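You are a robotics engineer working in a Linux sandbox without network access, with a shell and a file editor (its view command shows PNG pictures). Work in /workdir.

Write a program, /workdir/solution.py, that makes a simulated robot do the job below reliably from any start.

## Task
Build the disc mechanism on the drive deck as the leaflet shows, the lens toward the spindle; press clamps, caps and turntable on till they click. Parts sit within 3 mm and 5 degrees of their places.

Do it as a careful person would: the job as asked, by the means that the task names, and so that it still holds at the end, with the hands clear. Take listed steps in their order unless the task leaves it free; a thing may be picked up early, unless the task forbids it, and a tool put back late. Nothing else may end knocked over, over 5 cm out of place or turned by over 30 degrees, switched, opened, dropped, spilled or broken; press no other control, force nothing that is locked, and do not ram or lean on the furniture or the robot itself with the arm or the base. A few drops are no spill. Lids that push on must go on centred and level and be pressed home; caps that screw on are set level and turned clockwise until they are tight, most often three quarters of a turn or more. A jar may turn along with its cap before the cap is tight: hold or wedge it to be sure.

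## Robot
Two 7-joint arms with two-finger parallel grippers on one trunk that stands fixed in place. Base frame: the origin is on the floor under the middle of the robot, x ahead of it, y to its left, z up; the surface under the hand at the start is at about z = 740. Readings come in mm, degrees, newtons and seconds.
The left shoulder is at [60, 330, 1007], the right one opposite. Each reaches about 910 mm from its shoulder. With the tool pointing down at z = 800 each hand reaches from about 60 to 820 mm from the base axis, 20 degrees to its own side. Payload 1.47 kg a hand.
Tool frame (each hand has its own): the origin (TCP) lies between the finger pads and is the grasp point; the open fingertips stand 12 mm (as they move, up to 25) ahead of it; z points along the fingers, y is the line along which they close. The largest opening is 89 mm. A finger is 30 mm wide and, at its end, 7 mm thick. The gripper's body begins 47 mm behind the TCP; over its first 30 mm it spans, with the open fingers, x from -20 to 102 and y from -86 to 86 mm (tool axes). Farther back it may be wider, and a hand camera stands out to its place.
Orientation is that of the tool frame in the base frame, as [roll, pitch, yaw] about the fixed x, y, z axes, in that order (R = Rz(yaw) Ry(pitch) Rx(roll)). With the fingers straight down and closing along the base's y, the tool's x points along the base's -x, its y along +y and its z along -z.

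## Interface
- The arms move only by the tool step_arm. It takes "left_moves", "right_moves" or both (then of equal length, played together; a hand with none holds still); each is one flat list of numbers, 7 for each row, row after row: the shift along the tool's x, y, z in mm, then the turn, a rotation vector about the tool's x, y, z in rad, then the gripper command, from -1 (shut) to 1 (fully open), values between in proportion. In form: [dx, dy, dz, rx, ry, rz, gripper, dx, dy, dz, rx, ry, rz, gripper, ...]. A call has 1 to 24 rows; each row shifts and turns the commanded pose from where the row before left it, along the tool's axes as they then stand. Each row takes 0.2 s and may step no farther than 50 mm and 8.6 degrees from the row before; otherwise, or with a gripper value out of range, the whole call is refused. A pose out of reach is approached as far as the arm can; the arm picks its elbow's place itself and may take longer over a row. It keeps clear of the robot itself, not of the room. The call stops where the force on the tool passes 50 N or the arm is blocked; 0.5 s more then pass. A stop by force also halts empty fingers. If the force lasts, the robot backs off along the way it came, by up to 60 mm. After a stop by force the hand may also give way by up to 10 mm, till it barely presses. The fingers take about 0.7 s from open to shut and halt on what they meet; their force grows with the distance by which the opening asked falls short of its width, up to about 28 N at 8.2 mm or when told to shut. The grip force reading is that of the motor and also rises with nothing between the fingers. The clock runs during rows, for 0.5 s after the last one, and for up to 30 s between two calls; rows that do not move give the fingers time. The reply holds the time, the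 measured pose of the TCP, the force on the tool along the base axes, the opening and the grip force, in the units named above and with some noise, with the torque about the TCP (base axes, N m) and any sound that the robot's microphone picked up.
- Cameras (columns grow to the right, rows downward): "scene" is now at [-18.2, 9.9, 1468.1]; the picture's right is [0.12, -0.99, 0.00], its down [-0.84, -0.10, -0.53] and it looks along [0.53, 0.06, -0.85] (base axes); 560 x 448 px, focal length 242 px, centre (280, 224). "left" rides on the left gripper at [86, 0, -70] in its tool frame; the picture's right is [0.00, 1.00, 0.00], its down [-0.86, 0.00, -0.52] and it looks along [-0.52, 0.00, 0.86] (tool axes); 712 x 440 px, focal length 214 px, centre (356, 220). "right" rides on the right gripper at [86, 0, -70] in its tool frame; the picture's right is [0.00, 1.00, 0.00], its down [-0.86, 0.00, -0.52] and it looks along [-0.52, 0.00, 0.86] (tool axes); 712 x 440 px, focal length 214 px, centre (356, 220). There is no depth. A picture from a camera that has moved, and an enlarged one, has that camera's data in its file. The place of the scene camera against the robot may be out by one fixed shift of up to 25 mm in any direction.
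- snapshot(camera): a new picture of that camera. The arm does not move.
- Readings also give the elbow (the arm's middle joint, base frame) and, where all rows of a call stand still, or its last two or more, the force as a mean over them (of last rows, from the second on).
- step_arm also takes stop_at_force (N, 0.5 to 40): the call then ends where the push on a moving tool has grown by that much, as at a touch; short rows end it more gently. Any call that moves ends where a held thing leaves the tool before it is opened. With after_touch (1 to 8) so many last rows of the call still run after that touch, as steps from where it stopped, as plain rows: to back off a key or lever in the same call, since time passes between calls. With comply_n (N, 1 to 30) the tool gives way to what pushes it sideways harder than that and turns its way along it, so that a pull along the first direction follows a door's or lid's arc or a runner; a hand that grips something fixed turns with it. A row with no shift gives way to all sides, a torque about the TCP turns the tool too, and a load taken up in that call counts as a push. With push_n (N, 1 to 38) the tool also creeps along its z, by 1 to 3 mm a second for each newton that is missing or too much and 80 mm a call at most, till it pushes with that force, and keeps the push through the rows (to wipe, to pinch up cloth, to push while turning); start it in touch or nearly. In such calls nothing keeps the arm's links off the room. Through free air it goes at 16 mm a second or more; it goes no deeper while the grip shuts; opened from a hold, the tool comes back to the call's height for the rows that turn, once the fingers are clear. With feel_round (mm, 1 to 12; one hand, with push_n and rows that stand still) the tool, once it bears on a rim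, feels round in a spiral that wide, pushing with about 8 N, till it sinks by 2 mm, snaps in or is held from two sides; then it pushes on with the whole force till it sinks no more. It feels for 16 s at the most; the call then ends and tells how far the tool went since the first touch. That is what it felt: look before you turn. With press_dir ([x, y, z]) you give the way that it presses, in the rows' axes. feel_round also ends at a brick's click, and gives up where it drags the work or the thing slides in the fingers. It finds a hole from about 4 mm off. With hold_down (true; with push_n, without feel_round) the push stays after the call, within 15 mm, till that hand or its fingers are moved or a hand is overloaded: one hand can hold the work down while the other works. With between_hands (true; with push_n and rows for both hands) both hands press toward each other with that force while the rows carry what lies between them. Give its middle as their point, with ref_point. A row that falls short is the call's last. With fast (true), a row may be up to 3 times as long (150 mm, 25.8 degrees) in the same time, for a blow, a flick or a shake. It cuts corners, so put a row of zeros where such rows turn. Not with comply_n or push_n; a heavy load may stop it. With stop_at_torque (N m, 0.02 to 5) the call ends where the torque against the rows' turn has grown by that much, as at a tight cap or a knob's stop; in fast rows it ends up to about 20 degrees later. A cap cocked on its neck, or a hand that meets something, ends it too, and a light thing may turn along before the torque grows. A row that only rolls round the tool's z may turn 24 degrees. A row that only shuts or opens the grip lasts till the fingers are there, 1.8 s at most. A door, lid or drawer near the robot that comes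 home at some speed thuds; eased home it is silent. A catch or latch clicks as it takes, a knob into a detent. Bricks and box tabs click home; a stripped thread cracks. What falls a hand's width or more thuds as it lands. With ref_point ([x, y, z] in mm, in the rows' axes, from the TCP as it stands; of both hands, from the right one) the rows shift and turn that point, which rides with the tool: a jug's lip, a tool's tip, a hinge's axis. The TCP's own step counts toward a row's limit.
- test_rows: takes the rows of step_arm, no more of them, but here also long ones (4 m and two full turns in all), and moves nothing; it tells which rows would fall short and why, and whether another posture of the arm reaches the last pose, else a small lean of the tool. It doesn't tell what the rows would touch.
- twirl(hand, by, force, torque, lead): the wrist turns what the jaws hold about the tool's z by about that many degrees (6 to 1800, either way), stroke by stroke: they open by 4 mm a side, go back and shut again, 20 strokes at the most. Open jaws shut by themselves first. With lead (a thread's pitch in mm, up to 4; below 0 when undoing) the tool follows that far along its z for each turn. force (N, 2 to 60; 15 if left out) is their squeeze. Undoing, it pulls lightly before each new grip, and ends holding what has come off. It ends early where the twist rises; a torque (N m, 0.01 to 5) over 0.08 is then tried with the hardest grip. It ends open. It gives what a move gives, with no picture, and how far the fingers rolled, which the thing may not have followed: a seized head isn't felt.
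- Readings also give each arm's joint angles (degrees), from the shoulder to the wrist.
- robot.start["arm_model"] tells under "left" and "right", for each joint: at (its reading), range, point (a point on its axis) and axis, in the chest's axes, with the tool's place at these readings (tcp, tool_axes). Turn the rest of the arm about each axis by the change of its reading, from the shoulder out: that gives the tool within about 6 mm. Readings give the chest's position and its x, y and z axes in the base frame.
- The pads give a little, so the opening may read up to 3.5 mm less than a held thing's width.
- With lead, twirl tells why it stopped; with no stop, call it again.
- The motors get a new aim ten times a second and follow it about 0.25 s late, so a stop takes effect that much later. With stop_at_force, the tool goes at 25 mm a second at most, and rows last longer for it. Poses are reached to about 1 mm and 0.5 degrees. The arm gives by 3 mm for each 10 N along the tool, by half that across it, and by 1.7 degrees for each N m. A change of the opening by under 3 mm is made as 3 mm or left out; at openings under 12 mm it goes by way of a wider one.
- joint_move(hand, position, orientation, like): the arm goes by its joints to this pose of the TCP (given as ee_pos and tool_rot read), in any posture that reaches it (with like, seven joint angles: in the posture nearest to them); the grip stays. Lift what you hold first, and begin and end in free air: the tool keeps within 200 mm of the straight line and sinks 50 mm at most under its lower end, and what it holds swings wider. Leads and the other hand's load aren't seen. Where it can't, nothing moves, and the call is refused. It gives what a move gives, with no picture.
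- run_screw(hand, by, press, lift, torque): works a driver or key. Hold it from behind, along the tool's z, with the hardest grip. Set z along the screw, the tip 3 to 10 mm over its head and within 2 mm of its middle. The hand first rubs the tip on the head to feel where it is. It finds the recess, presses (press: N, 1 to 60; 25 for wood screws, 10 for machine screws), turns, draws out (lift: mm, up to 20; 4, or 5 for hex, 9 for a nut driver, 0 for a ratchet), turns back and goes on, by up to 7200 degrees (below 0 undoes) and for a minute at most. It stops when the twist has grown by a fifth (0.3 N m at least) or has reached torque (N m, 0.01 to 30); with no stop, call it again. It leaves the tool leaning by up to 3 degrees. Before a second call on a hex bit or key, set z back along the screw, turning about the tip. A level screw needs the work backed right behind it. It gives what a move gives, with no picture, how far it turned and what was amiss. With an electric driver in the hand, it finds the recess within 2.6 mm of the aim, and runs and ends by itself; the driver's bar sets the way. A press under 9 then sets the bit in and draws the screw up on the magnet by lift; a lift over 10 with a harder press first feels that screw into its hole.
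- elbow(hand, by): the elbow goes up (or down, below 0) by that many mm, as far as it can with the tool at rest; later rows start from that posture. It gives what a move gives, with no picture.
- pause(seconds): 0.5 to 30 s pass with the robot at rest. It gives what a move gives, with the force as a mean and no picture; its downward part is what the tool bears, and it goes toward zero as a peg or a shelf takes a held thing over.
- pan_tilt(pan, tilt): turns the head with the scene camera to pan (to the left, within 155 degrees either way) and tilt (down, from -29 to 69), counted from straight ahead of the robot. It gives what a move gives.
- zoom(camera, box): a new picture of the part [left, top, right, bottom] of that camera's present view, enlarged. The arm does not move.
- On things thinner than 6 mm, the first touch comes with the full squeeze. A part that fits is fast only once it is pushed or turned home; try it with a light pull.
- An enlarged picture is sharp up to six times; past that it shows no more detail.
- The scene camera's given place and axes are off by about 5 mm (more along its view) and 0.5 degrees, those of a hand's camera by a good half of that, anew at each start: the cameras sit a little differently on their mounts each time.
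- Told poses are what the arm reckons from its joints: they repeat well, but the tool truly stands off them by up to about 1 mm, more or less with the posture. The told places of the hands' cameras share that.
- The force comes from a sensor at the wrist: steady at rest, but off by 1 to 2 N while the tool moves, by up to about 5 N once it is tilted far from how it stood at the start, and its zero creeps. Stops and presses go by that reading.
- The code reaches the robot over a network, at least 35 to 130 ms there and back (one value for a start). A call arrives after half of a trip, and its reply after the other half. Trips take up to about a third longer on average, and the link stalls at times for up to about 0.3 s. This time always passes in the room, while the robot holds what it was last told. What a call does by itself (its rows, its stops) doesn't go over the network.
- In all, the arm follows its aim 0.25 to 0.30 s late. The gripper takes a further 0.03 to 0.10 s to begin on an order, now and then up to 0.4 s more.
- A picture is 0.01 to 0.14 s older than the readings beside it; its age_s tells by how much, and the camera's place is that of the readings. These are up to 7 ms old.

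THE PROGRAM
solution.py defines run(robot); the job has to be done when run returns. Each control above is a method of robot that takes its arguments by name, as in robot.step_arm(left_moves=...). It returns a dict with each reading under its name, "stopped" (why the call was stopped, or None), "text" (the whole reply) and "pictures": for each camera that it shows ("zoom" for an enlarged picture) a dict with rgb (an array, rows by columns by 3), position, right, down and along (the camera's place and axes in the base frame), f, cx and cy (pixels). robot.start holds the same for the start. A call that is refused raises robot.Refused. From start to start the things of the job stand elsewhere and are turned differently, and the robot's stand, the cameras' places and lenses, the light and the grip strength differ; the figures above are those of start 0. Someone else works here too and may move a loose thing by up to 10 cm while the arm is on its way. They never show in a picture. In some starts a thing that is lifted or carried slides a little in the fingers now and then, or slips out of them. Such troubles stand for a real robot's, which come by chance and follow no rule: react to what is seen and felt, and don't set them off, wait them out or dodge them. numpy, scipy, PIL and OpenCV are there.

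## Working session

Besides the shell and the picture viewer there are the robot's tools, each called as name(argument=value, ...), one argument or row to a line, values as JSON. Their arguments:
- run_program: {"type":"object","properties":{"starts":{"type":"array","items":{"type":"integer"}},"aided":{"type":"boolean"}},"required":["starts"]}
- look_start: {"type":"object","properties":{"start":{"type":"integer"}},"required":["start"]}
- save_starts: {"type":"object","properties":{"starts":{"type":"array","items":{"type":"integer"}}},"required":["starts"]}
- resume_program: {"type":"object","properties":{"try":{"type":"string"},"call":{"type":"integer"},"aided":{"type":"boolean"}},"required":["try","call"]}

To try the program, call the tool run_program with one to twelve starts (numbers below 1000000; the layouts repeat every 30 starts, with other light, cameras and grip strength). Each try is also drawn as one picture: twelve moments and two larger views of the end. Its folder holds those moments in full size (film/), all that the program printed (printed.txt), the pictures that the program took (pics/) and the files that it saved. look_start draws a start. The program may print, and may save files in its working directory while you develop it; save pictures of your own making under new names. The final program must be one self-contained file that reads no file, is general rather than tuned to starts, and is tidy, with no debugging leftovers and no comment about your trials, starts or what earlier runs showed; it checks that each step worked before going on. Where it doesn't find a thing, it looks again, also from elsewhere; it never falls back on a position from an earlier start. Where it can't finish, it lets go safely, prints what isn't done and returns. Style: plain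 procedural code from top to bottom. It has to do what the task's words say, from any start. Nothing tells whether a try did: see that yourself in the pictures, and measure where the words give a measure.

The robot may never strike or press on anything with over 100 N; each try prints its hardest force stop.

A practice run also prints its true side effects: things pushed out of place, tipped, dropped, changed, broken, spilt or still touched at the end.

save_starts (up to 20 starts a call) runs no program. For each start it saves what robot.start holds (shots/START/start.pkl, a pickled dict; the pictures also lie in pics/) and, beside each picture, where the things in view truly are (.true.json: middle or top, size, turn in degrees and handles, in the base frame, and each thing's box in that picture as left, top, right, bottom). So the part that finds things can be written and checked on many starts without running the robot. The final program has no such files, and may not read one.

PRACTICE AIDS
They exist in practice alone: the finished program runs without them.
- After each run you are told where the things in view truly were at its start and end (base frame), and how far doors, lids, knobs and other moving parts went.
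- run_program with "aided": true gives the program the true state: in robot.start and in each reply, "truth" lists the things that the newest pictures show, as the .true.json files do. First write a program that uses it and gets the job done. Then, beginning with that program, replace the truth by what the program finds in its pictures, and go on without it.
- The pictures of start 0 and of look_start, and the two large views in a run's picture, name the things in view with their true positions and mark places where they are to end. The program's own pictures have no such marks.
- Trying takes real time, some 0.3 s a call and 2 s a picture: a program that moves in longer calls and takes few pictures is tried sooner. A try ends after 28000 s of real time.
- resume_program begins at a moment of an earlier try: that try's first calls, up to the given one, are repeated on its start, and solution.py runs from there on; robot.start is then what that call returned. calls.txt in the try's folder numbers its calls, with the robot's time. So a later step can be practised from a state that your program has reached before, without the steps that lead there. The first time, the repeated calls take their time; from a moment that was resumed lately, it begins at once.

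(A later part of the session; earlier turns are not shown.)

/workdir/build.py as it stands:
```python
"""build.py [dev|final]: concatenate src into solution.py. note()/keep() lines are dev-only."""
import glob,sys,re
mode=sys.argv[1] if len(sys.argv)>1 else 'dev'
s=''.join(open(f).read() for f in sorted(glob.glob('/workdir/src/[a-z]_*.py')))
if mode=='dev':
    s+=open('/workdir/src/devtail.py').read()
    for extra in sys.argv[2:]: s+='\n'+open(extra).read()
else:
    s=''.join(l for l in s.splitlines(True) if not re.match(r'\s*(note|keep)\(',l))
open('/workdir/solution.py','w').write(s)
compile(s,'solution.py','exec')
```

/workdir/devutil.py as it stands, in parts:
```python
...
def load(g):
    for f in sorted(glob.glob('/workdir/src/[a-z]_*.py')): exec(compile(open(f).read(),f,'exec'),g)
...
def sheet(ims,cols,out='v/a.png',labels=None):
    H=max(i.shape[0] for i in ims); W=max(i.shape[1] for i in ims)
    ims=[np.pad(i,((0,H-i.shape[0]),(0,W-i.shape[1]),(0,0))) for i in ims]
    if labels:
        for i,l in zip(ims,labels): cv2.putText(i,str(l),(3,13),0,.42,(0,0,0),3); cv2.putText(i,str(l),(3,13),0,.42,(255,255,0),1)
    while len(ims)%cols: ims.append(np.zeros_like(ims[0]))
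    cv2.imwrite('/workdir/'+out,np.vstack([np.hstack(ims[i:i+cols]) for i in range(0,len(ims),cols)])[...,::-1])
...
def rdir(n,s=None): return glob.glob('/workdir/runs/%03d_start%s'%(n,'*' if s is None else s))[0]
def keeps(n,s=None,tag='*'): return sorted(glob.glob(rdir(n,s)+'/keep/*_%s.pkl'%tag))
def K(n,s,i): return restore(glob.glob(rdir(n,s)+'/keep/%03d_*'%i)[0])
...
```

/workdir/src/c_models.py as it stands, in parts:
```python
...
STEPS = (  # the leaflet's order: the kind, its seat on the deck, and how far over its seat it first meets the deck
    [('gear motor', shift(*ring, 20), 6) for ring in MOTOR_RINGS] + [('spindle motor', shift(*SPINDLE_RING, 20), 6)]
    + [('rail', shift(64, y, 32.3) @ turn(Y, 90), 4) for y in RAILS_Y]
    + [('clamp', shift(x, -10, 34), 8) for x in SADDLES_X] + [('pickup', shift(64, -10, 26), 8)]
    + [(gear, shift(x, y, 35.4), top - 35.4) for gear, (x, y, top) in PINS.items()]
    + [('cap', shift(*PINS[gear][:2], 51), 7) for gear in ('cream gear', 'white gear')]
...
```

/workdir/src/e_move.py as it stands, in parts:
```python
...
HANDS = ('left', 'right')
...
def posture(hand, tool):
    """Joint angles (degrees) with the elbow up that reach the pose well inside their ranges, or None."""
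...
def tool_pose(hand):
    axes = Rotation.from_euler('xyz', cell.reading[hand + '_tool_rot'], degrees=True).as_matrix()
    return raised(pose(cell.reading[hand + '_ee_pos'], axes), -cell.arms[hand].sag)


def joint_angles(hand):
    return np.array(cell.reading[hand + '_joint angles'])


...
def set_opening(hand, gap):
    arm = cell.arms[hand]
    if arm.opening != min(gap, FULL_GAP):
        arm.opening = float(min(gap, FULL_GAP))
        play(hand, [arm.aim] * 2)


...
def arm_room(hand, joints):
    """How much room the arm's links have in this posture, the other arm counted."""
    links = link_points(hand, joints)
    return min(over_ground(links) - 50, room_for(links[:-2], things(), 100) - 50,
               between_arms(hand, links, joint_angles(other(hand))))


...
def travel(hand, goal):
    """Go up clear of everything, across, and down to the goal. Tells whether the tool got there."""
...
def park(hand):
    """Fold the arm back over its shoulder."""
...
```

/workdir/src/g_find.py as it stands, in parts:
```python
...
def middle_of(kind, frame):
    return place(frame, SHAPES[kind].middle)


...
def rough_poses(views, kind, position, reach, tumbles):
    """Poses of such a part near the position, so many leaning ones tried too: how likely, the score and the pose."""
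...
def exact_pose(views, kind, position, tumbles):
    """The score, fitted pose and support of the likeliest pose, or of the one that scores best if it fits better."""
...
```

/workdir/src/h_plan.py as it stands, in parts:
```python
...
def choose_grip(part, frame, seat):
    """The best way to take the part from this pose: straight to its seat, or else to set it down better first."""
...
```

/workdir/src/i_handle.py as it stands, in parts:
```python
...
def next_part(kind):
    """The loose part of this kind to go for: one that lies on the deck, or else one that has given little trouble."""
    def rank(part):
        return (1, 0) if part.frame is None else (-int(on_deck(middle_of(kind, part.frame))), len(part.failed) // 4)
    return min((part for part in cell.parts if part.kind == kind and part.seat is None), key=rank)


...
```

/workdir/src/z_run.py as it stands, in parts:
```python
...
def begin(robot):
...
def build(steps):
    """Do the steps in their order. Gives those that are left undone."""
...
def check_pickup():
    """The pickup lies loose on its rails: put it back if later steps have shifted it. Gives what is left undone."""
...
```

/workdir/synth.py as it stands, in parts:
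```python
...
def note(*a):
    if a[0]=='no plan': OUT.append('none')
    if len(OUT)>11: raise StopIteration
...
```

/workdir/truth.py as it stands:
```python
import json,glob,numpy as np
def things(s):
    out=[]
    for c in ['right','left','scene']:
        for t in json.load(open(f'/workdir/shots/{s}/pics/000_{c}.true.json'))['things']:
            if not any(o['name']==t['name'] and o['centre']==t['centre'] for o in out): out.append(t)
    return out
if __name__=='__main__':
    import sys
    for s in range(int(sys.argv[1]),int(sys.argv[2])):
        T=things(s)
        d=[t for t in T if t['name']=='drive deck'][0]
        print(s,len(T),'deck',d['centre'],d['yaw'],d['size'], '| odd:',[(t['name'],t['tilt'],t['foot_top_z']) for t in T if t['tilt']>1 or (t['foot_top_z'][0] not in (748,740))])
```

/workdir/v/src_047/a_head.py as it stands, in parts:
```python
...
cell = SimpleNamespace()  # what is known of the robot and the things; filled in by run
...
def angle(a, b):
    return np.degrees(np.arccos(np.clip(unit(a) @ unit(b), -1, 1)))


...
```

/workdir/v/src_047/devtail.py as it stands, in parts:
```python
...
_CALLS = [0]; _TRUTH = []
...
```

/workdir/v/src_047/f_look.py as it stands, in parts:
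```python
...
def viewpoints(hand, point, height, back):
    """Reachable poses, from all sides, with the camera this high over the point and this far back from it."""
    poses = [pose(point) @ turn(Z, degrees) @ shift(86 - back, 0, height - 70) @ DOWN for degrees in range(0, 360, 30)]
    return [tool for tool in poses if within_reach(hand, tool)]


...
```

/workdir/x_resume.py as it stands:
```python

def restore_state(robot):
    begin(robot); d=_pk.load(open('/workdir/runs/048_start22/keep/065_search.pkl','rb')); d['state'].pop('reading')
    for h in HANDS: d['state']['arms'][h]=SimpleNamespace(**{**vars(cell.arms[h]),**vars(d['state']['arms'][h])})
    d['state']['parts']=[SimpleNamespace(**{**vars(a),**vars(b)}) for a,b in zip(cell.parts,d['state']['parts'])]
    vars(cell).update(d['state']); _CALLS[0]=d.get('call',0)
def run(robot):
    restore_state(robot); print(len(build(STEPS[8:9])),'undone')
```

```bash
cd /workdir && cat resume.py summ.py step.py src/devtail.py; grep -c LOST runs/0[34]*_start*/log.txt | grep -v ':0'
```

```text
"""resume.py RUN START STEPINDEX [extra.py]: build a solution that continues from the kept state before that step"""
import sys,subprocess
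from devutil import *
n,s,i=map(int,sys.argv[1:4])
for f in keeps(n,s,'step'):
    d=pickle.load(open(f,'rb'))
    if sum(p.seat is not None for p in d['state']['parts'])==i: break
else: raise SystemExit('no such step')
open('x_resume.py','w').write(f'''
def restore_state(robot):
    begin(robot); d=_pk.load(open({f!r},'rb')); d['state'].pop('reading')
    for h in HANDS: d['state']['arms'][h]=SimpleNamespace(**{{**vars(cell.arms[h]),**vars(d['state']['arms'][h])}})
    d['state']['parts']=[SimpleNamespace(**{{**vars(a),**vars(b)}}) for a,b in zip(cell.parts,d['state']['parts'])]
    vars(cell).update(d['state']); _CALLS[0]=d.get('call',0)
def run(robot):
    restore_state(robot); print(len(build(STEPS[{i}:{os.environ.get('END','')}])),'undone')
''')
subprocess.run(['python3','build.py','dev','x_resume.py']+sys.argv[4:]); print('try',os.path.basename(rdir(n,s)),'call',d.get('call'))
"""summ.py RUN [START..]: condensed log: one line per step, only anomalies in detail"""
import sys,glob,re
n=int(sys.argv[1])
for d in sorted(glob.glob('runs/%03d_start*'%n),key=lambda d:int(d.split('start')[1])):
    if sys.argv[2:] and d.split('start')[1] not in sys.argv[2:]: continue
    out=[];cur=''
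    for l in open(d+'/log.txt'):
        w=l.split(); t=' '.join(w[1:])
        if w[1]=='STEP': out.append('%s:%s%s'%(w[2][:4],cur,'' if w[-1]=='True' else ' FAIL')); cur=''
        for k,c in [('examine','e'),('searched','S'),('no plan','N'),('no way','W'),('last look','l'),('gripped','g'),('touch','d'),('in hand','h'),('lowered','v'),('pressed','p'),('sits','s'),('LOST','LOST'),('!refused','R'),('tumbled','T'),('deck moved','M'),('nudge','U')]:
            if t.startswith(k): cur+=c
        if 'left the tool' in t: cur+='!'
        if 'passed its limit' in t or 'blocked' in t: cur+='FORCE'
        if 'heard' in t and 'snap' not in t: cur+='<%s>'%t.split('heard:')[1].strip()[:20]
    print(d[5:],w[0],' '.join(out))
"""step.py RUN START INDEX [maxlines]: the log of one step, condensed"""
import sys,re
n,s,i=map(int,sys.argv[1:4]); k=0; out=[]
for l in open('runs/%03d_start%d/log.txt'%(n,s)):
    w=l.split()
    if k==i and w[1] not in('candidate','flat','after','left','right') and not(w[1]=='deck' and w[2] in('left','right')) and not l.strip().endswith('touch'):
        t=l.split('/',1)[1].rstrip()
        if w[1]=='examine': t=re.sub(r'\) \[.*\]',')',t)
        if w[1] in('last','down','deck','touch'): t=re.sub(r' \|[^\]]*','',t)
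        t=re.sub(r'(\d\d\d)\.\d\d',r'\1',t).replace('-0.00','0').replace('0.00','0').replace('pose','').replace(' (the readings are from after the stop)','')
        out.append(re.sub(r'(?<![\d])0\.','.',t)[:150])
    if w[1]=='STEP': k+=1
print('\n'.join(out[:int(sys.argv[4]) if sys.argv[4:] else 999]))


import pickle as _pk, time as _tm, copy as _cp, os as _os
_T0 = _tm.time(); _N = [0]
def _fmt(a):
    if isinstance(a, (float, np.floating)): return '%.2f' % a
    if isinstance(a, np.ndarray) and a.shape == (4, 4): return 'pose(%s z%s h%.1f)' % (_fmt(a[:3, 3]), _fmt(a[:3, 2]), heading(a))
    if isinstance(a, np.ndarray) and a.shape == (6,): return '[%s | %s]' % (' '.join('%.2f' % v for v in a[:3]), ' '.join('%.2f' % v for v in np.degrees(a[3:])))
    if isinstance(a, (np.ndarray, list, tuple)): return '[' + ' '.join(_fmt(v) for v in a) + ']'
    return str(a)
def note(*args):
    with open('log.txt', 'a') as f: f.write('%.0f/c%d/k%d ' % (_tm.time() - _T0, _CALLS[0], _N[0]) + ' '.join(_fmt(a) for a in args) + '\n')
def keep(tag, views, **extra):
    vs = [SimpleNamespace(**{**vars(v), 'blurred': {}, 'rgb': cv2.imencode('.jpg', v.rgb, [cv2.IMWRITE_JPEG_QUALITY, 96, cv2.IMWRITE_JPEG_SAMPLING_FACTOR, cv2.IMWRITE_JPEG_SAMPLING_FACTOR_444])[1]}) for v in views]
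    state = {k: v for k, v in vars(cell).items() if k not in ('robot', 'reading')}
    state['reading'] = {k: v for k, v in cell.reading.items() if k != 'pictures'}
    _N[0] += 1
    _os.makedirs('keep', exist_ok=True)
    _pk.dump(dict(tag=tag, views=vs, state=state, call=_CALLS[0], **extra), open('keep/%03d_%s.pkl' % (_N[0], tag), 'wb'))
class _Spy:
    """logs every call that stops or says something unusual"""
    def __init__(self, robot): self._r = robot; self.start = robot.start; self.Refused = robot.Refused
    def __getattr__(self, name):
        f = getattr(self._r, name)
        def call(**k):
            _CALLS[0] += 1
            try: r = f(**k)
            except self._r.Refused as e:
                note('  !refused', name, str(e)[:300]); raise
            if name not in ('zoom', 'snapshot'):
                extra = [l for l in r['text'].splitlines() if l.strip() and not l.startswith(('clock', 'left_', 'right_', 'chest', 'head pan', 'stops so far', 'stopped')) and 'joints allow' not in l]
                if r.get('stopped') or extra: note('  !call %d' % _CALLS[0], name, str(r.get('stopped')).split('; the commanded')[0].replace('the force on the tool changed by as much as was asked', 'touch'), ' / '.join(extra)[:400])
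            if r.get('truth'): _TRUTH[:] = r['truth']
            return r
        return call
_CALLS = [0]; _TRUTH = []
_begin = begin
def begin(robot): _begin(_Spy(robot))
runs/031_start73/log.txt:3
runs/031_start74/log.txt:1
runs/037_start92/log.txt:1
runs/046_start122/log.txt:2
runs/046_start126/log.txt:2
runs/046_start152/log.txt:1
runs/046_start315/log.txt:1
```

```bash
cd /workdir && grep -h -B3 LOST runs/046_start*/log.txt runs/031_start7[34]/log.txt runs/037_start92/log.txt | cut -c1-170 | grep -v gripped | grep -E "call|LOST"
cat > x_drop.py <<'EOF'

_RNG = np.random.default_rng(int(_tm.time())); _DROP = {'armed': False, 'done': set()}
_set_in, _swing = set_in, swing
def set_in(hand, part, home, entry):
    n = sum(p.seat is not None for p in cell.parts)
    _DROP['armed'] = n not in _DROP['done']; _DROP['done'].add(n)
    return _set_in(hand, part, home, entry)
def swing(hand, joints, halvings=2):
    arm = cell.arms[hand]
    if _DROP['armed'] and arm.holds:
        _DROP['armed'] = False
        now = joint_angles(hand); _swing(hand, now + _RNG.uniform(0.02, 0.8) * (joints - now))
        note('INJECT', arm.holds.kind, tool_pose(hand) @ arm.grip)
        set_opening(hand, arm.width + 9); set_opening(hand, 0)
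        return False
    return _swing(hand, joints, halvings)
EOF
python3 resume.py 50 22 0 x_drop.py
```

```text
596/c202/k25   !call 202 joint_move stopped (right hand): the held thing left the tool 
596/c202/k25 LOST pose([587.10 32.30 857.75] z[-0.01 -0.00 -1.00] h93.2)
980/c479/k60   !call 479 joint_move stopped (right hand): the held thing left the tool 
980/c479/k60 LOST pose([461.00 -135.30 858.05] z[0.00 0.00 -1.00] h-38.4)
828/c420/k56   !call 420 joint_move stopped (right hand): the held thing left the tool 
828/c420/k56 LOST pose([537.50 -85.00 851.25] z[-0.00 0.00 -1.00] h128.2)
917/c491/k62   !call 491 joint_move stopped (right hand): the held thing left the tool 
917/c491/k62 LOST pose([542.70 -9.30 842.25] z[-0.00 -0.00 -1.00] h166.6)
638/c236/k32   !call 236 step_arm stopped in row 2 (right hand): the held thing left the tool 
638/c236/k32 LOST pose([527.50 -141.50 840.95] z[-0.00 -0.00 -1.00] h-44.4)
1103/c579/k86   !call 579 step_arm stopped in row 2 (right hand): the held thing left the tool 
1103/c579/k86 LOST pose([292.70 299.20 854.95] z[-0.00 -0.00 -1.00] h75.0)
510/c103/k11   !call 103 joint_move stopped (right hand): the held thing left the tool heard: thud
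510/c103/k11 LOST pose([530.40 -174.80 873.60] z[-0.01 0.00 -1.00] h29.8)
612/c166/k21   !call 166 joint_move stopped (right hand): the held thing left the tool 
612/c166/k21 LOST pose([458.80 -122.30 855.80] z[-0.01 -0.01 -1.00] h-55.7)
1194/c532/k69   !call 532 joint_move stopped (right hand): the held thing left the tool heard: thud
1194/c532/k69 LOST pose([462.30 -148.50 881.60] z[-0.01 -0.00 -1.00] h1.6)
998/c438/k58   !call 438 step_arm stopped in row 2 (right hand): the held thing left the tool 
998/c438/k58 LOST pose([433.40 89.90 829.50] z[-0.00 0.00 -1.00] h-12.5)
1114/c557/k79   !call 557 joint_move stopped (left hand): the held thing left the tool 
1114/c557/k79 LOST pose([450.80 66.00 849.85] z[0.12 0.11 -0.99] h-72.5)
try 050_start22 call 109
```

```bash
cd /workdir && cat > resume2.py <<'EOF'
"""resume2.py 'RUN:START:STEP,...' [extra.py]: one solution resuming several tries (picked by cwd); steps go on after a failure"""
import sys,subprocess
from devutil import *
table={}
for spec in sys.argv[1].split(','):
    n,s,i=map(int,spec.split(':'))
    for f in keeps(n,s,'step'):
        d=pickle.load(open(f,'rb'))
        if sum(p.seat is not None for p in d['state']['parts'])==i: break
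    else: raise SystemExit('no such step')
    table[s]=(f,i); print('try',os.path.basename(rdir(n,s)),'call',d.get('call'))
open('x_resume.py','w').write(f'''
def run(robot):
    f,i={table!r}[int(_os.getcwd().split('start')[-1].split('/')[0])]
    begin(robot); d=_pk.load(open(f,'rb')); d['state'].pop('reading')
    for h in HANDS: d['state']['arms'][h]=SimpleNamespace(**{{**vars(cell.arms[h]),**vars(d['state']['arms'][h])}})
    d['state']['parts']=[SimpleNamespace(**{{**vars(a),**vars(b)}}) for a,b in zip(cell.parts,d['state']['parts'])]
    vars(cell).update(d['state']); _CALLS[0]=d.get('call',0)
    print(len(build(STEPS[i:{os.environ.get('END','')}]){'' if os.environ.get('END') else ' or check_pickup()'}),'undone')
    for hand in HANDS: park(hand)
''')
subprocess.run(['python3','build.py','dev','x_resume.py']+sys.argv[2:])
EOF
python3 resume2.py 50:22:0,40:96:0,40:97:0 x_drop.py; df -h . | tail -1
```

```text
try 050_start22 call 109
try 040_start96 call 108
try 040_start97 call 107
/dev/vda        252G   15G   68G  18% /
```

resume_program(
  try="050_start22",
  call=109,
)

```text
start 22: the program ran to its end; ended at 2150 s after 1376 calls; force stops 0; side effects: none; picture: runs/052_start22/film.png
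truly, at the start (base frame, mm): drive deck middle [492.0, 31.0, 777.0], turned -95.0 degrees; silver spindle motor middle [425.0, -202.0, 760.0], turned -38.0 degrees; gold gear motor middle [346.0, -320.0, 759.0], turned 136.0 degrees; gold gear motor middle [492.0, -343.0, 759.0], turned 35.0 degrees; large cream gear middle [509.0, 436.0, 752.0], turned 5.0 degrees; white gear middle [326.0, 224.0, 755.0], turned -127.0 degrees; orange gear middle [397.0, 288.0, 755.0], turned 164.0 degrees; small blue gear middle [359.0, 419.0, 755.0], turned -176.0 degrees; steel guide rail middle [488.0, -125.0, 750.0], turned 132.0 degrees; steel guide rail middle [547.0, -153.0, 750.0], turned -144.0 degrees; laser pickup middle [431.0, -269.0, 757.0], turned 118.0 degrees; red gear cap middle [533.0, 217.0, 754.0], turned -164.0 degrees; red gear cap middle [519.0, 355.0, 754.0], turned 28.0 degrees; green rail clamp middle [336.0, -56.0, 752.0], turned -134.0 degrees; green rail clamp middle [327.0, -151.0, 752.0], turned 73.0 degrees; black turntable middle [324.0, 374.0, 751.0], turned -35.0 degrees
truly, at the end (base frame, mm): drive deck middle [492.0, 31.0, 777.0], turned -95.0 degrees; silver spindle motor middle [482.0, 30.0, 780.0], turned -60.0 degrees; gold gear motor middle [454.0, 122.0, 779.0], turned -153.0 degrees; gold gear motor middle [523.0, -58.0, 779.0], turned 64.0 degrees; large cream gear middle [504.0, 102.0, 791.0], turned 4.0 degrees; white gear middle [525.0, -33.0, 791.0], turned 174.0 degrees; orange gear middle [460.0, 103.0, 791.0], turned 158.0 degrees; small blue gear middle [526.0, 67.0, 791.0], turned 113.0 degrees; steel guide rail middle [457.0, -30.0, 780.0], turned -95.0 degrees; steel guide rail middle [497.0, -33.0, 780.0],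 turned -95.0 degrees; laser pickup middle [477.0, -31.0, 783.0], turned -95.0 degrees; red gear cap middle [504.0, 103.0, 805.0], turned -167.0 degrees; red gear cap middle [525.0, -33.0, 805.0], turned 17.0 degrees; green rail clamp middle [474.0, -65.0, 789.0], turned 85.0 degrees; green rail clamp middle [480.0, 2.0, 789.0], turned 85.0 degrees; black turntable middle [482.0, 30.0, 791.0], turned -7.0 degrees
The gear motor slipped out of the fingers; looking for it.
The gear motor slipped out of the fingers; looking for it.
The spindle motor slipped out of the fingers; looking for it.
The rail slipped out of the fingers; looking for it.
The rail slipped out of the fingers; looking for it.
The clamp slipped out of the fingers; looking for it.
The clamp slipped out of the fingers; looking for it.
The pickup slipped out of the fingers; looking for it.
The cream gear slipped out of the fingers; looking for it.
The orange gear slipped out of the fingers; looking for it.
The white gear slipped out of the fingers; looking for it.
The blue gear slipped out of the fingers; looking for it.
The cap slipped out of the fingers; looking for it.
The cap slipped out of the fingers; looking for it.
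The turntable slipped out of the fingers; looking for it.
0 undone
```

resume_program(
  try="040_start96",
  call=108,
)

```text
start 96: the program crashed; ended at 1208 s after 749 calls; force stops 0; side effects: none; picture: runs/053_start96/film.png
truly, at the start (base frame, mm): drive deck middle [476.0, 24.0, 777.0], turned -3.0 degrees; silver spindle motor middle [340.0, -153.0, 760.0], turned 37.0 degrees; gold gear motor middle [291.0, -262.0, 759.0], turned 48.0 degrees; gold gear motor middle [320.0, -12.0, 759.0], turned 79.0 degrees; large cream gear middle [465.0, 426.0, 755.0], turned 179.0 degrees; white gear middle [300.0, 359.0, 755.0], turned -36.0 degrees; orange gear middle [493.0, 245.0, 755.0], turned -138.0 degrees; small blue gear middle [315.0, 434.0, 755.0], turned -134.0 degrees; steel guide rail middle [473.0, -194.0, 750.0], turned 92.0 degrees; steel guide rail middle [535.0, -280.0, 750.0], turned 34.0 degrees; laser pickup middle [421.0, -301.0, 757.0], turned 173.0 degrees; red gear cap middle [338.0, 478.0, 746.0], turned 84.0 degrees; red gear cap middle [333.0, 247.0, 754.0], turned 12.0 degrees; green rail clamp middle [271.0, -133.0, 752.0], turned -175.0 degrees; green rail clamp middle [407.0, -233.0, 752.0], turned -174.0 degrees; black turntable middle [274.0, -30.0, 755.0], turned 72.0 degrees
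truly, at the end (base frame, mm): drive deck middle [476.0, 24.0, 777.0], turned -3.0 degrees; silver spindle motor middle [478.0, 14.0, 780.0], turned 12.0 degrees; gold gear motor middle [386.0, -16.0, 779.0], turned 57.0 degrees; gold gear motor middle [565.0, 57.0, 779.0], turned 148.0 degrees; large cream gear middle [556.0, 327.0, 755.0], turned 160.0 degrees; white gear middle [300.0, 359.0, 755.0], turned -36.0 degrees; orange gear middle [493.0, 245.0, 755.0], turned -138.0 degrees; small blue gear middle [315.0, 434.0, 755.0], turned -134.0 degrees; steel guide rail middle [538.0, -10.0, 780.0], turned 177.0 degrees; steel guide rail middle [541.0, 30.0, 780.0], turned 177.0 degrees; laser pickup middle [540.0, 10.0, 783.0], turned -3.0 degrees; red gear cap middle [338.0, 478.0, 746.0], turned 84.0 degrees; red gear cap middle [333.0, 247.0, 754.0], turned 12.0 degrees; green rail clamp middle [506.0, 12.0, 789.0], turned -3.0 degrees; green rail clamp middle [573.0, 8.0, 789.0], turned 177.0 degrees; black turntable middle [269.0, -30.0, 755.0], turned 59.0 degrees
The gear motor slipped out of the fingers; looking for it.
The gear motor slipped out of the fingers; looking for it.
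The spindle motor slipped out of the fingers; looking for it.
The rail slipped out of the fingers; looking for it.
The rail slipped out of the fingers; looking for it.
The clamp slipped out of the fingers; looking for it.
The clamp slipped out of the fingers; looking for it.
The pickup slipped out of the fingers; looking for it.
The cream gear slipped out of the fingers; looking for it.
Traceback (most recent call last):
  File "solution.py", line 2196, in run
    print(len(build(STEPS[i:]) or check_pickup()),'undone')
              ~~~~~^^^^^^^^^^^
  File "solution.py", line 2111, in build
    done = assemble(kind, seat, entry)
  File "solution.py", line 2003, in assemble
    identify(views_round(hand, position), True)
    ~~~~~~~~^^^^^^^^^^^^^^^^^^^^^^^^^^^^^^^^^^^
  File "solution.py", line 1250, in identify
    for kind, positions in candidates(views, kinds, rare).items():
                           ~~~~~~~~~~^^^^^^^^^^^^^^^^^^^^
  File "solution.py", line 1155, in candidates
    level = charted(best_view(views, centre), centre, 110)
                    ~~~~~~~~~^^^^^^^^^^^^^^^
  File "solution.py", line 1147, in best_view
    return views[np.argmax(worth)]
                 ~~~~~~~~~^^^^^^^
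ValueError: attempt to get argmax of an empty sequence
```

```bash
cd /workdir; python3 summ.py 52; python3 summ.py 53; python3 step.py 53 96 8 70
```

```text
052_start22 2433/c1483/k160 gear:elgWLOSTeelghvs gear:eelgWLOSTelghvs spin:eeSeelgWLOSTelghvs rail:elgWLOSTeeelgv rail:elgWLOSTeelelgv clam:eelgRdelgWLOSTeeelgdeeelgRdeelgdelgdelghvp clam:elgdelgWLOSTelghvp pick:elgWLOSTeeSeelgdelgdelghvs crea:elgWLOSTelghvs oran:elg<thud>WLOSTeelghvs whit:eelgWLOSTelghddelghvs blue:elgWLOSTelghvs cap:elgWLOSTeelghvpp cap:elgWLOSTeelgRdelgdeelghvpp turn:elgWLOSTeeSeelghvpp
053_start96 1272/c856/k89 gear:elgeeelgWLOSTelghvs gear:elgWLOSTeSelghvs spin:elgWLOSTelghvs rail:elgWLOSTelgv rail:elgWLOSTelgv clam:elgdelgWLOSTeeelgdeeelghvp clam:elgdelgWLOSTelgRRdelghvp pick:elgWLOSTeeSelgdelghvs
c806/k85 examine cream gear 4.75 .63 .48 ([464 425 747] z[.01 -.02 1.00] h.0) 0
c806/k85 planned []
c806/k85 plan left 4.00 25 True ([464 425 778] z[0 0 -1.00] h15.0)
c810/k85 last look .85 [.23 -.25 0]
c815/k86 down [-.61 -.55 .18] [-.70 0 -1.40]
c817/k86 gripped 12.30 27.90 [-.40 .30 .30] [-.61 -.45 .28 | .02 .32 0]
c820/k86 INJECT cream gear ([486 258 824] z[.01 0 1.00] h-20.3)
c822/k86 no way to the seat
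c822/k86 LOST ([486 257 855] z[-.01 0 -1.00] h-5.4)
c828/k87 examine cream gear 7.23 .46 .93 ([484 261 763] z[.14 -.41 -.90] h105.0) 0
c828/k87 planned []
c828/k87 plan left 31.84 66.40 False ([486 253 774] z[-.16 .47 -.87] h-70.8)
c833/k87 last look .31 [-1.34 1.52 0]
c838/k88 down [.53 -.06 .16] [-.60 .10 -1.40]
c840/k88 gripped 55.20 26.90 [-.80 .10 .20] [.73 -.26 .56 | .28 .10 -.02]
c841/k88 set down ([548 320 780] z[-.61 -.61 -.50] h-135.0) [-13.48 62.24 0 62.97 28.50 108 -153]
c845/k88 touch [-.14 .16 -1.13] [-.70 .50 -1.60]
c856/k89 examine cream gear 6.82 .46 1.00 ([556 325 764] z[-.10 -.02 -.99] h29.8) 0
```

```bash
cd /workdir && export OMP_NUM_THREADS=1 OPENBLAS_NUM_THREADS=1 && cat devutil.py | head -60; sed -n '/^def viewpoints/,/^def /p' src/f_look.py; ls runs/053_start96/keep | tail -6
```

```text
import json,glob,cv2,numpy as np,pickle,sys,os,time,types
def loadpic(f):
    d=json.load(open(f[:-4]+'.json'))
    d={k:(np.array(v) if isinstance(v,list) else v) for k,v in d.items()}
    d['rgb']=cv2.imread(f)[...,::-1].copy(); return d
def source():
    return ''.join(open(f).read() for f in sorted(glob.glob('/workdir/src/[a-z]_*.py')))
def load(g):
    for f in sorted(glob.glob('/workdir/src/[a-z]_*.py')): exec(compile(open(f).read(),f,'exec'),g)
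load(globals())
def overlay(view,items,gain=1.0,reach=None,crop=None,size=None):
    im=np.clip(view.rgb.astype('f4')*gain,0,255).astype('u1').copy(); allp=[]
    for model,frame in items:
        e=edges_in_view(view,model,frame)
        if len(e)<1: continue
        px,_=project(view,place(frame,e[:,:3])); allp.append(px)
        q=match_edges(view,e,frame,reach)[3] if reach else np.ones(len(e))
        for p,w in zip(px,q): cv2.circle(im,(int(round(p[0]*16)),int(round(p[1]*16))),14,(255,0,255) if w<.4 else (0,255,0),-1,cv2.LINE_AA,4)
    if crop and allp:
        p=np.vstack(allp); c=(p.min(0)+p.max(0))/2; h=(p.max(0)-p.min(0)).max()/2*crop+4
        s=size/(2*h); im=cv2.warpAffine(im,np.array([[s,0,size/2-s*c[0]],[0,s,size/2-s*c[1]]]),(size,size),flags=cv2.INTER_AREA if s<1 else cv2.INTER_CUBIC)
    elif crop: im=cv2.resize(im,(size,size))
    return im
def sheet(ims,cols,out='v/a.png',labels=None):
    H=max(i.shape[0] for i in ims); W=max(i.shape[1] for i in ims)
    ims=[np.pad(i,((0,H-i.shape[0]),(0,W-i.shape[1]),(0,0))) for i in ims]
    if labels:
        for i,l in zip(ims,labels): cv2.putText(i,str(l),(3,13),0,.42,(0,0,0),3); cv2.putText(i,str(l),(3,13),0,.42,(255,255,0),1)
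    while len(ims)%cols: ims.append(np.zeros_like(ims[0]))
    cv2.imwrite('/workdir/'+out,np.vstack([np.hstack(ims[i:i+cols]) for i in range(0,len(ims),cols)])[...,::-1])
def edge_report(model,pairs,reaches=(1.,.6,.4,.25,.2),minq=.35):
    """per-edge offsets from (view, frame) pairs"""
    for e in edge_list(model.solids,model.marks,model.spacing):
        if len(e)<2: continue
        rnd=abs(e[0,3:]@e[-1,3:])<.9999
        c=e[:,:3].mean(0)
        if rnd: B=np.stack([np.tile(X,(len(e),1)),np.tile(Y,(len(e),1)),np.tile(Z,(len(e),1)),unit(e[:,:3]-c)],2)
        else: B=np.tile(np.eye(3)[None],(len(e),1,1))
        vis=[]
        for v,f in pairs:
            eye=place(inverse(f),v.camera[:3,3])
            vis.append((cast(model,eye,e[:,:3]-eye).min(1)>1)&in_sight(v,place(f,e[:,:3])))
        x=np.zeros(B.shape[2]); Q=[]
        for r in reaches:
            N=np.eye(len(x))*.3; b=-x*.02; Q=[]
            for (v,f),m in zip(pairs,vis):
                if m.sum()<2: continue
                e2=e[m].copy(); e2[:,:3]+=B[m]@x
                P,n,d,q=match_edges(v,e2,f,r); J=np.einsum('ni,nij->nj',n@f[:3,:3],B[m])
                N+=J.T@(J*q[:,None]); b+=J.T@(q*d); Q.append(q)
            x+=np.linalg.solve(N,b)
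        if Q and np.concatenate(Q).mean()>minq and len(np.concatenate(Q))>6:
            if rnd: r=np.linalg.norm(e[0,:3]-c); print('circ',np.r_[c,r].round(1),'->',(np.r_[c,r]+x).round(2),'q%.2f'%np.concatenate(Q).mean())
            else: print('line','xyz'[np.abs(e[0,3:]).argmax()],c.round(1),'->',(c+x).round(2),'q%.2f'%np.concatenate(Q).mean())
def alledges(m,eye): return np.vstack([m.edges,outline(m,eye)])
def param_fit(build,P,groups,reaches=(1.,.8,.6,.5,.4,.3,.25,.2,.15,.15),fixed=(),soft=1.0):
    """groups: list of dict(views, frame, known). P: dict of params"""
    names=[k for k in P if k not in fixed]; P=dict(P); n=len(names)
    for r in reaches:
        M=build(SimpleNamespace(**P)); Ms=[build(SimpleNamespace(**{**P,k:P[k]+1e-5})) for k in names]
def viewpoints(hand, point, height, back):
    """Reachable poses, from all sides, with the camera this high over the point and this far back from it."""
    poses = [pose(point) @ turn(Z, degrees) @ shift(86 - back, 0, height - 70) @ DOWN for degrees in range(0, 360, 30)]
    return [tool for tool in poses if within_reach(hand, tool)]


def deck_in_views(views, frame, reaches=(2, 1.5, 1, 0.7, 0.5, 0.3, 0.2, 0.15)):
084_step.pkl
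085_examine.pkl
086_last.pkl
087_examine.pkl
088_last.pkl
089_examine.pkl
```

```bash
cd /workdir && export OMP_NUM_THREADS=1 OPENBLAS_NUM_THREADS=1 && sed -n '/^def restore/,$p' devutil.py; cat > q14.py <<'EOF'
from devutil import *
ims=[]
for k in (87,89):
    d=K(53,96,k)
    for v in d['views']: ims.append(cv2.resize(v.rgb,(420,420)))
    f=rough_poses(d['views'],'cream gear',d['position'],16,0)
    print(d['position'],[(round(a,2),round(b,2),c[:3,3].round(),c[2,2].round(2)) for a,b,c in f[:3]])
    pos=middle_of('cream gear',f[0][2])
    f=rough_poses(d['views'],'cream gear',pos,16,0)
    print(pos,[(round(a,2),round(b,2),c[:3,3].round(),c[2,2].round(2)) for a,b,c in f[:3]])
sheet(ims,4)
g=np.array([556,325,748.])
print(len(viewpoints('left',g,290,0)),len(viewpoints('left',g,260,100)), cell.mat[:3,3], cell.leaflet[:3,3])
EOF
python3 q14.py
```

```text
def restore(f):
    d=pickle.load(open(f,'rb'))
    for v in d['views']: v.rgb=cv2.imdecode(v.rgb,1)
    vars(cell).update(d['state'])
    if 'leads' not in d['state']: cell.leads={k:[] for k in SHAPES}
    for p in getattr(cell,'parts',[]): vars(p).setdefault('faint',0)
    return d
def rundir(n): return glob.glob('/workdir/runs/%03d_*'%n)[0]
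def kept(n,i): return restore(glob.glob(rundir(n)+'/keep/%03d_*'%i)[0])
def rdir(n,s=None): return glob.glob('/workdir/runs/%03d_start%s'%(n,'*' if s is None else s))[0]
def keeps(n,s=None,tag='*'): return sorted(glob.glob(rdir(n,s)+'/keep/*_%s.pkl'%tag))
def K(n,s,i): return restore(glob.glob(rdir(n,s)+'/keep/%03d_*'%i)[0])
def ray(v,px,frame=np.eye(4)):
    c=inverse(frame)@v.camera; return c[:3,3],unit(c[:3,:3]@np.r_[(np.array(px)-v.centre)/v.f,1])
def tri(rays):
    A=sum(np.eye(3)-np.outer(d,d) for o,d in rays); b=sum((np.eye(3)-np.outer(d,d))@o for o,d in rays); p=np.linalg.solve(A,b)
    return p.round(1),[round(np.linalg.norm(np.cross(p-o,d)),1) for o,d in rays]
KIND={'silver spindle motor':'spindle motor','gold gear motor':'gear motor','large cream gear':'cream gear','white gear':'white gear','orange gear':'orange gear','small blue gear':'blue gear','steel guide rail':'rail','laser pickup':'pickup','red gear cap':'cap','green rail clamp':'clamp','black turntable':'turntable'}
from truth import things as true_things
TILES={2:11,**{s:12 for s in (7,8,10,11,13,15,16,17,18)}}
def tiles(s,n=None):
    vs=[]
    for f in keeps(n or TILES[s],s):
        if f.endswith('step.pkl'): break
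        if f.endswith('tile.pkl'): vs+=restore(f)['views']
    return vs

def surveyed(n,s):
    c='/workdir/v/leaf_%d_%d.npy'%(n,s)
    if not os.path.exists(c):
        ov=restore(keeps(n,s,'overview')[0])['views']; find_mat(ov); find_leaflet(ov); np.save(c,cell.leaflet)
    vs=[hiding(v,[(DECK_BLOCK,cell.deck)]) for v in tiles(s,n)]
    cell.mat=fit(vs,MAT_TOP,cell.mat,(6,4,3,2,1.5,1,.7),lying_flat(cell.mat))[0]
    fit_leaflet(vs,np.load(c))
    cell.leads={k:[] for k in SHAPES}; cell.blanks={k:[] for k in SHAPES}
    return vs
[486.67987034 257.74518611 755.4       ] [(np.float64(7.13), np.float64(7.23), array([484., 262., 764.]), np.float64(-0.9)), (np.float64(6.7), np.float64(6.8), array([483., 261., 764.]), np.float64(-0.9)), (np.float64(6.47), np.float64(6.57), array([486., 262., 764.]), np.float64(-0.9))]
[485.03752708 258.56635775 757.52259288] [(np.float64(7.28), np.float64(7.38), array([484., 262., 764.]), np.float64(-0.9)), (np.float64(6.84), np.float64(6.94), array([484., 261., 764.]), np.float64(-0.9)), (np.float64(6.53), np.float64(6.53), array([484., 259., 748.]), np.float64(1.0))]
[535.59156637 307.64336892 776.69939899] [(np.float64(6.7), np.float64(6.8), array([554., 325., 764.]), np.float64(-0.9)), (np.float64(6.56), np.float64(6.66), array([553., 324., 764.]), np.float64(-0.9)), (np.float64(6.14), np.float64(6.24), array([553., 325., 764.]), np.float64(-0.9))]
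[550.96886446 323.02066701 757.52259288] [(np.float64(9.11), np.float64(9.21), array([557., 326., 763.]), np.float64(-1.0)), (np.float64(7.57), np.float64(7.67), array([555., 324., 764.]), np.float64(-0.9)), (np.float64(7.45), np.float64(7.55), array([555., 325., 764.]), np.float64(-0.9))]
11 11 [431.29257013  63.5475883  747.97777274] [633.67466028  76.94813254 744.99019452]
```

View /workdir/v/a.png

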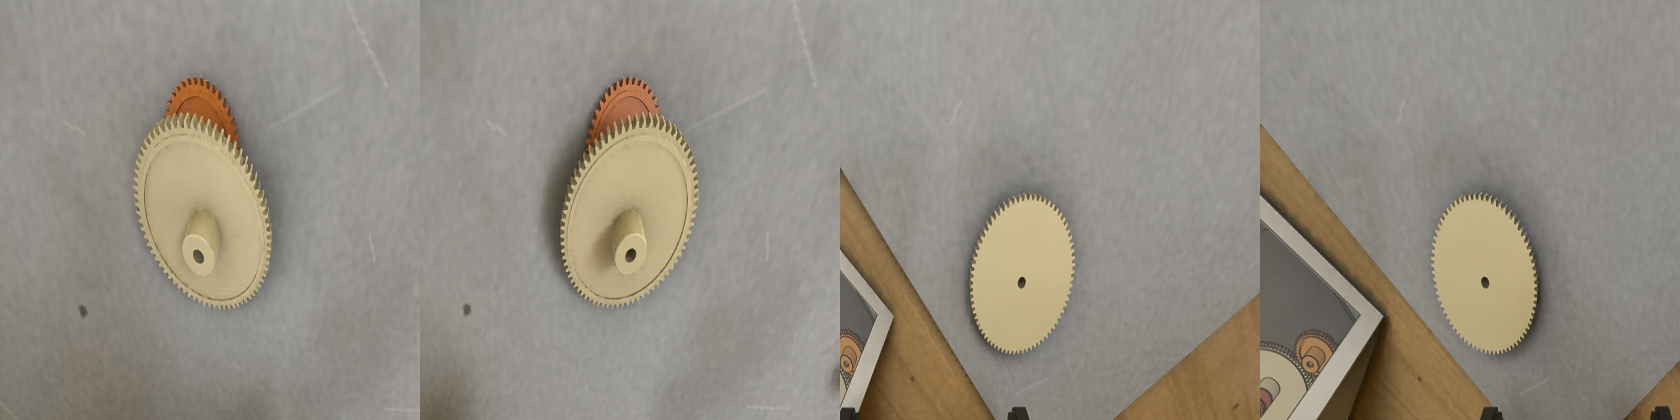

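```bash
cd /workdir && export OMP_NUM_THREADS=1 OPENBLAS_NUM_THREADS=1 && cat > q15.py <<'EOF'
from synth import *
import devutil as D
d=K(53,96,89); cell.reading=dict(cell.reading)
print({h:(cell.arms[h].parked,joint_angles(h)) for h in HANDS})
part=next_part('cream gear')
s,f,sup=exact_pose(d['views'],'cream gear',d['position'],0); part.frame=f
t=time.time(); plan=choose_grip(part,f,STEPS[8][1]); print(plan and (plan.hand,plan.cost,plan.width), time.time()-t)
g=np.array([556,325,748.])
for hand in HANDS:
  arm=cell.arms[hand]
  st=viewpoints(hand,g,290,0) or viewpoints(hand,g,260,100)
  st.sort(key=lambda tool: angle(tool[:3, 0], arm.aim[:3, 0]))
  for tool in st:
    K(53,96,89); cell.reading=dict(cell.reading)
    print(hand,tool[:3,3].round(),posture(hand,tool).round(),travel(hand,tool), round(arm_room(hand,posture(hand,tool))))
EOF
python3 q15.py; cat src/d_fit.py | sed -n 1,149p
```

```text
{'left': (False, array([  -4.8,   14.5,   -1.8,  123.5,    0.9,   42.2, -142.2])), 'right': (np.True_, array([ 1.000e-01, -6.180e+01, -2.000e-01,  1.249e+02,  1.000e-01,
        1.171e+02,  3.500e+00]))}
('right', np.float64(36.91973199153176), np.float64(54.4)) 1.0615990161895752
left [630. 368. 968.] [  -4.   20.    0.   91.    0.   69. -154.] True 50
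left [599. 399. 968.] [  -7.   14.    0.   99.    0.   67. -127.] True 50
left [556. 411. 968.] [ -9.   6.   0. 109.   0.  64. -99.] True 50
left [630. 282. 968.] [  5.  20.   0.  91.   0.  69. 155.] True 50
left [513. 399. 968.] [ -9.  -2.   0. 119.   0.  63. -69.] True 50
left [599. 251. 968.] [  8.  14.   0.  99.   0.  67. 128.] True 50
left [482. 368. 968.] [ -5.  -9.   0. 126.  -0.  62. -35.] True 50
left [556. 239. 968.] [ 10.   7.   0. 109.   0.  65. 100.] True 50
left [470. 325. 968.] [  1. -11.   0. 129.  -0.  62.   1.] True 50
left [513. 251. 968.] [ 10.  -2.   0. 119.   0.  63.  70.] True 50
left [482. 282. 968.] [  7.  -8.   0. 126.  -0.  62.  37.] True 50
# ---------------------------------------------------------------- fitting models to pictures

FROM_AFAR, FROM_NEAR = (10, 8, 6, 4, 3, 2, 2), (1.4, 1, 0.7, 0.5, 0.3)  # how far each round of a fit seeks its edges


def make_view(picture, mount=np.eye(4), blockers=()):
    """A picture with its camera's pose, and the (model, pose) pairs that may hide things in it."""
    axes = Rotation.from_matrix(np.column_stack([picture[k] for k in ('right', 'down', 'along')])).as_matrix()
    return SimpleNamespace(camera=pose(picture['position'], axes) @ mount, f=picture['f'],
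                           centre=np.array([picture['cx'], picture['cy']]) - 0.5,
                           rgb=picture['rgb'], blurred={}, blockers=list(blockers), hand=None)


def hiding(view, items):
    """The view with more things that hide what lies behind them."""
    return SimpleNamespace(**{**vars(view), 'blockers': view.blockers + list(items)})


def project(view, points):
    """Pixels and depths of points."""
    local = place(inverse(view.camera), points)
    depth = np.maximum(local[..., 2:], 1e-3)
    return view.centre + view.f * local[..., :2] / depth, depth[..., 0]


def in_sight(view, points, margin=3):
    pixels, depth = project(view, points)
    size = np.array(view.rgb.shape[1::-1])
    seen = (depth > 10) & (pixels > margin).all(1) & (pixels < size - 1 - margin).all(1)
    for model, frame in view.blockers:
        back = inverse(frame)
        eye = place(back, view.camera[:3, 3])
        seen[seen] = cast(model, eye, place(back, points[seen]) - eye).min(1) > 1
    return seen


def sample(view, pixels, blur):
    """The colours at an array of pixels, after a blur of about that many pixels."""
    level = int(np.clip(round(2 * np.log2(max(blur, 0.1))), -1, 6))
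    if level not in view.blurred:
        view.blurred[level] = cv2.GaussianBlur(view.rgb.astype(np.float32), (0, 0), 2 ** (level / 2))
    grid = pixels.reshape(len(pixels), -1, 2).astype(np.float32)
    colours = cv2.remap(view.blurred[level], grid, None, cv2.INTER_LINEAR, borderMode=cv2.BORDER_REPLICATE)
    return colours.reshape(*pixels.shape[:-1], 3)


def edges_in_view(view, model, frame):
    """The model's edge points and tangents that the view shows, in the model's frame."""
    edges = visible_edges(model, place(inverse(frame), view.camera[:3, 3]))
    points = place(frame, edges[:, :3])
    end_on = np.abs((unit(points - view.camera[:3, 3]) * (edges[:, 3:] @ frame[:3, :3].T)).sum(1)) > 0.96
    return edges[in_sight(view, points) & ~end_on]


def match_edges(view, edges, frame, reach):
    """For each edge point the best edge of the picture within about reach mm of it.

    Gives the points, the directions in which they were searched, how far off the picture's edges
    lie that way (mm), and how well each is matched (0 to 1).
    """
    points = place(frame, edges[:, :3])
    pixels, depth = project(view, points)
    along = unit(project(view, points + 0.1 * edges[:, 3:] @ frame[:3, :3].T)[0] - pixels)
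    across = along[:, ::-1] * [-1, 1]
    rays = (pixels - view.centre) / view.f
    normals = np.c_[across, -(across * rays).sum(1)] @ view.camera[:3, :3].T
    scale = view.f / np.median(depth)
    step = max(0.6, reach * scale / 5)
    steps = np.arange(-12, 13) * step
    sideways = np.linspace(-1, 1, 5) * max(1.5, 0.6 * scale, 1.5 * step)
    grid = (pixels[:, None, None] + steps[:, None, None] * across[:, None, None]
            + sideways[:, None] * along[:, None, None])
    profile = sample(view, grid, 0.8 * step).mean(2)
    change = np.linalg.norm(profile[:, 2:] - profile[:, :-2], axis=2)
    before, here, after = change[:, :-2], change[:, 1:-1], change[:, 2:]
    peak = (here >= before) & (here > after)
    fine = np.where(peak, 0.5 * (before - after) / np.minimum(before - 2 * here + after, -1e-6), 0)
    distance = (steps[2:-2] + fine * step) * (depth / view.f)[:, None]
    contrast = here / (profile[:, 2:-2].mean(2) + 25) * max(1, 1.5 / step)
    nearness = np.exp(-0.5 * (distance / max(reach, 0.7 / scale)) ** 2)
    quality = peak * contrast ** 2 / (contrast ** 2 + 0.07 ** 2) * nearness
    best = (quality * contrast ** 0.25).argmax(1)[:, None]
    return (points, normals, np.take_along_axis(distance, best, 1)[:, 0], np.take_along_axis(quality, best, 1)[:, 0])


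def firmness(shifts, turns, axes=np.eye(3)):
    """How firmly a pose is known that is good to these shifts (mm) and turns (degrees) along the axes."""
    spread = np.r_[np.broadcast_to(shifts, 3), np.radians(np.broadcast_to(turns, 3))]
    both = np.kron(np.eye(2), axes)
    return both @ np.diag(spread ** -2.0) @ both.T


def fit(views, model, frame, reaches=(2, 1.4, 1, 0.7, 0.5, 0.3, 0.2, 0.15), known=None):
    """Draw a pose onto the edges in the views; known is a (pose, firmness) that holds it too.

    Gives the pose, and the share of the model's edges that the views bear out.
    """
    support = 0.0
    for reach in reaches:
        normal, right, qualities = firmness(4 * reach, 20 * reach), np.zeros(6), []
        for view in views:
            edges = edges_in_view(view, model, frame)
            if len(edges) < 4:
                continue
            points, normals, distance, quality = match_edges(view, edges, frame, reach)
            rows = np.c_[normals, np.cross(points - frame[:3, 3], normals)]
            weights = quality / (0.25 + reach) ** 2
            normal += rows.T @ (rows * weights[:, None])
            right += rows.T @ (weights * distance)
            qualities.append(quality)
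        if not qualities:
            return frame, 0.0
        if known:
            normal += known[1]
            right += known[1] @ offset(known[0], frame)
        frame = nudged(frame, np.linalg.solve(normal, right))
        support = np.concatenate(qualities).mean()
    return frame, support


def rail_ends(view, frame):
    """How far from this pose's each end of a rail's bright streak over the dark deck lies, and how plain it is."""
    steps, sideways = np.arange(-62, 62, 0.25), np.arange(-32, 33) * 0.25
    across = unit(np.cross(frame[:3, 2], frame[:3, 3] - view.camera[:3, 3]))
    grid = place(frame, np.outer(steps, Z))[:, None] + np.outer(sideways, across)
    light = np.log(ndimage.uniform_filter1d(sample(view, project(view, grid)[0], 0.7).max(2), 13, axis=1) + 40)
    streak = light - np.maximum(np.roll(light, 14, 1), np.roll(light, -14, 1))
    rows = np.arange(len(steps))
    lines = [np.round(np.interp(steps, (-38, 38), ends)).astype(int) for ends in product(range(16, 49), repeat=2)]
    columns = max(lines, key=lambda columns: streak[rows, columns][np.abs(steps) < 36].sum())
    rise = 7.5 * ndimage.gaussian_filter1d(light[rows, columns], 3, order=1)
    ends, plain = [], []
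    for side in (-1, 1):
        best = (-side * rise * np.exp(-0.5 * ((steps - side * 38.5) / 14) ** 2)).argmax()
        end = grid[best, columns[best]]
        slant = np.radians(angle(end - view.camera[:3, 3], side * frame[:3, 2]))
        ends.append(end - side * 1.8 * max(1 / np.tan(slant), 0) * frame[:3, 2])
        plain.append(-side * rise[best])
    return place(inverse(frame), ends) - RAIL_ENDS, plain


def rail_lies(view, frame):
    """Whether the view shows a rail in just this pose."""
    off, plain = rail_ends(view, frame)
    note('rail', min(plain), np.linalg.norm(off[:, :2], axis=1), off[:, 2].mean(), off[1, 2] - off[0, 2])
    aside, along = np.linalg.norm(off[:, :2], axis=1), off[:, 2]
    return min(plain) > 0.3 and aside.max() < 1.7 and abs(along.mean()) < 2 and np.ptp(along) < 1.4
```

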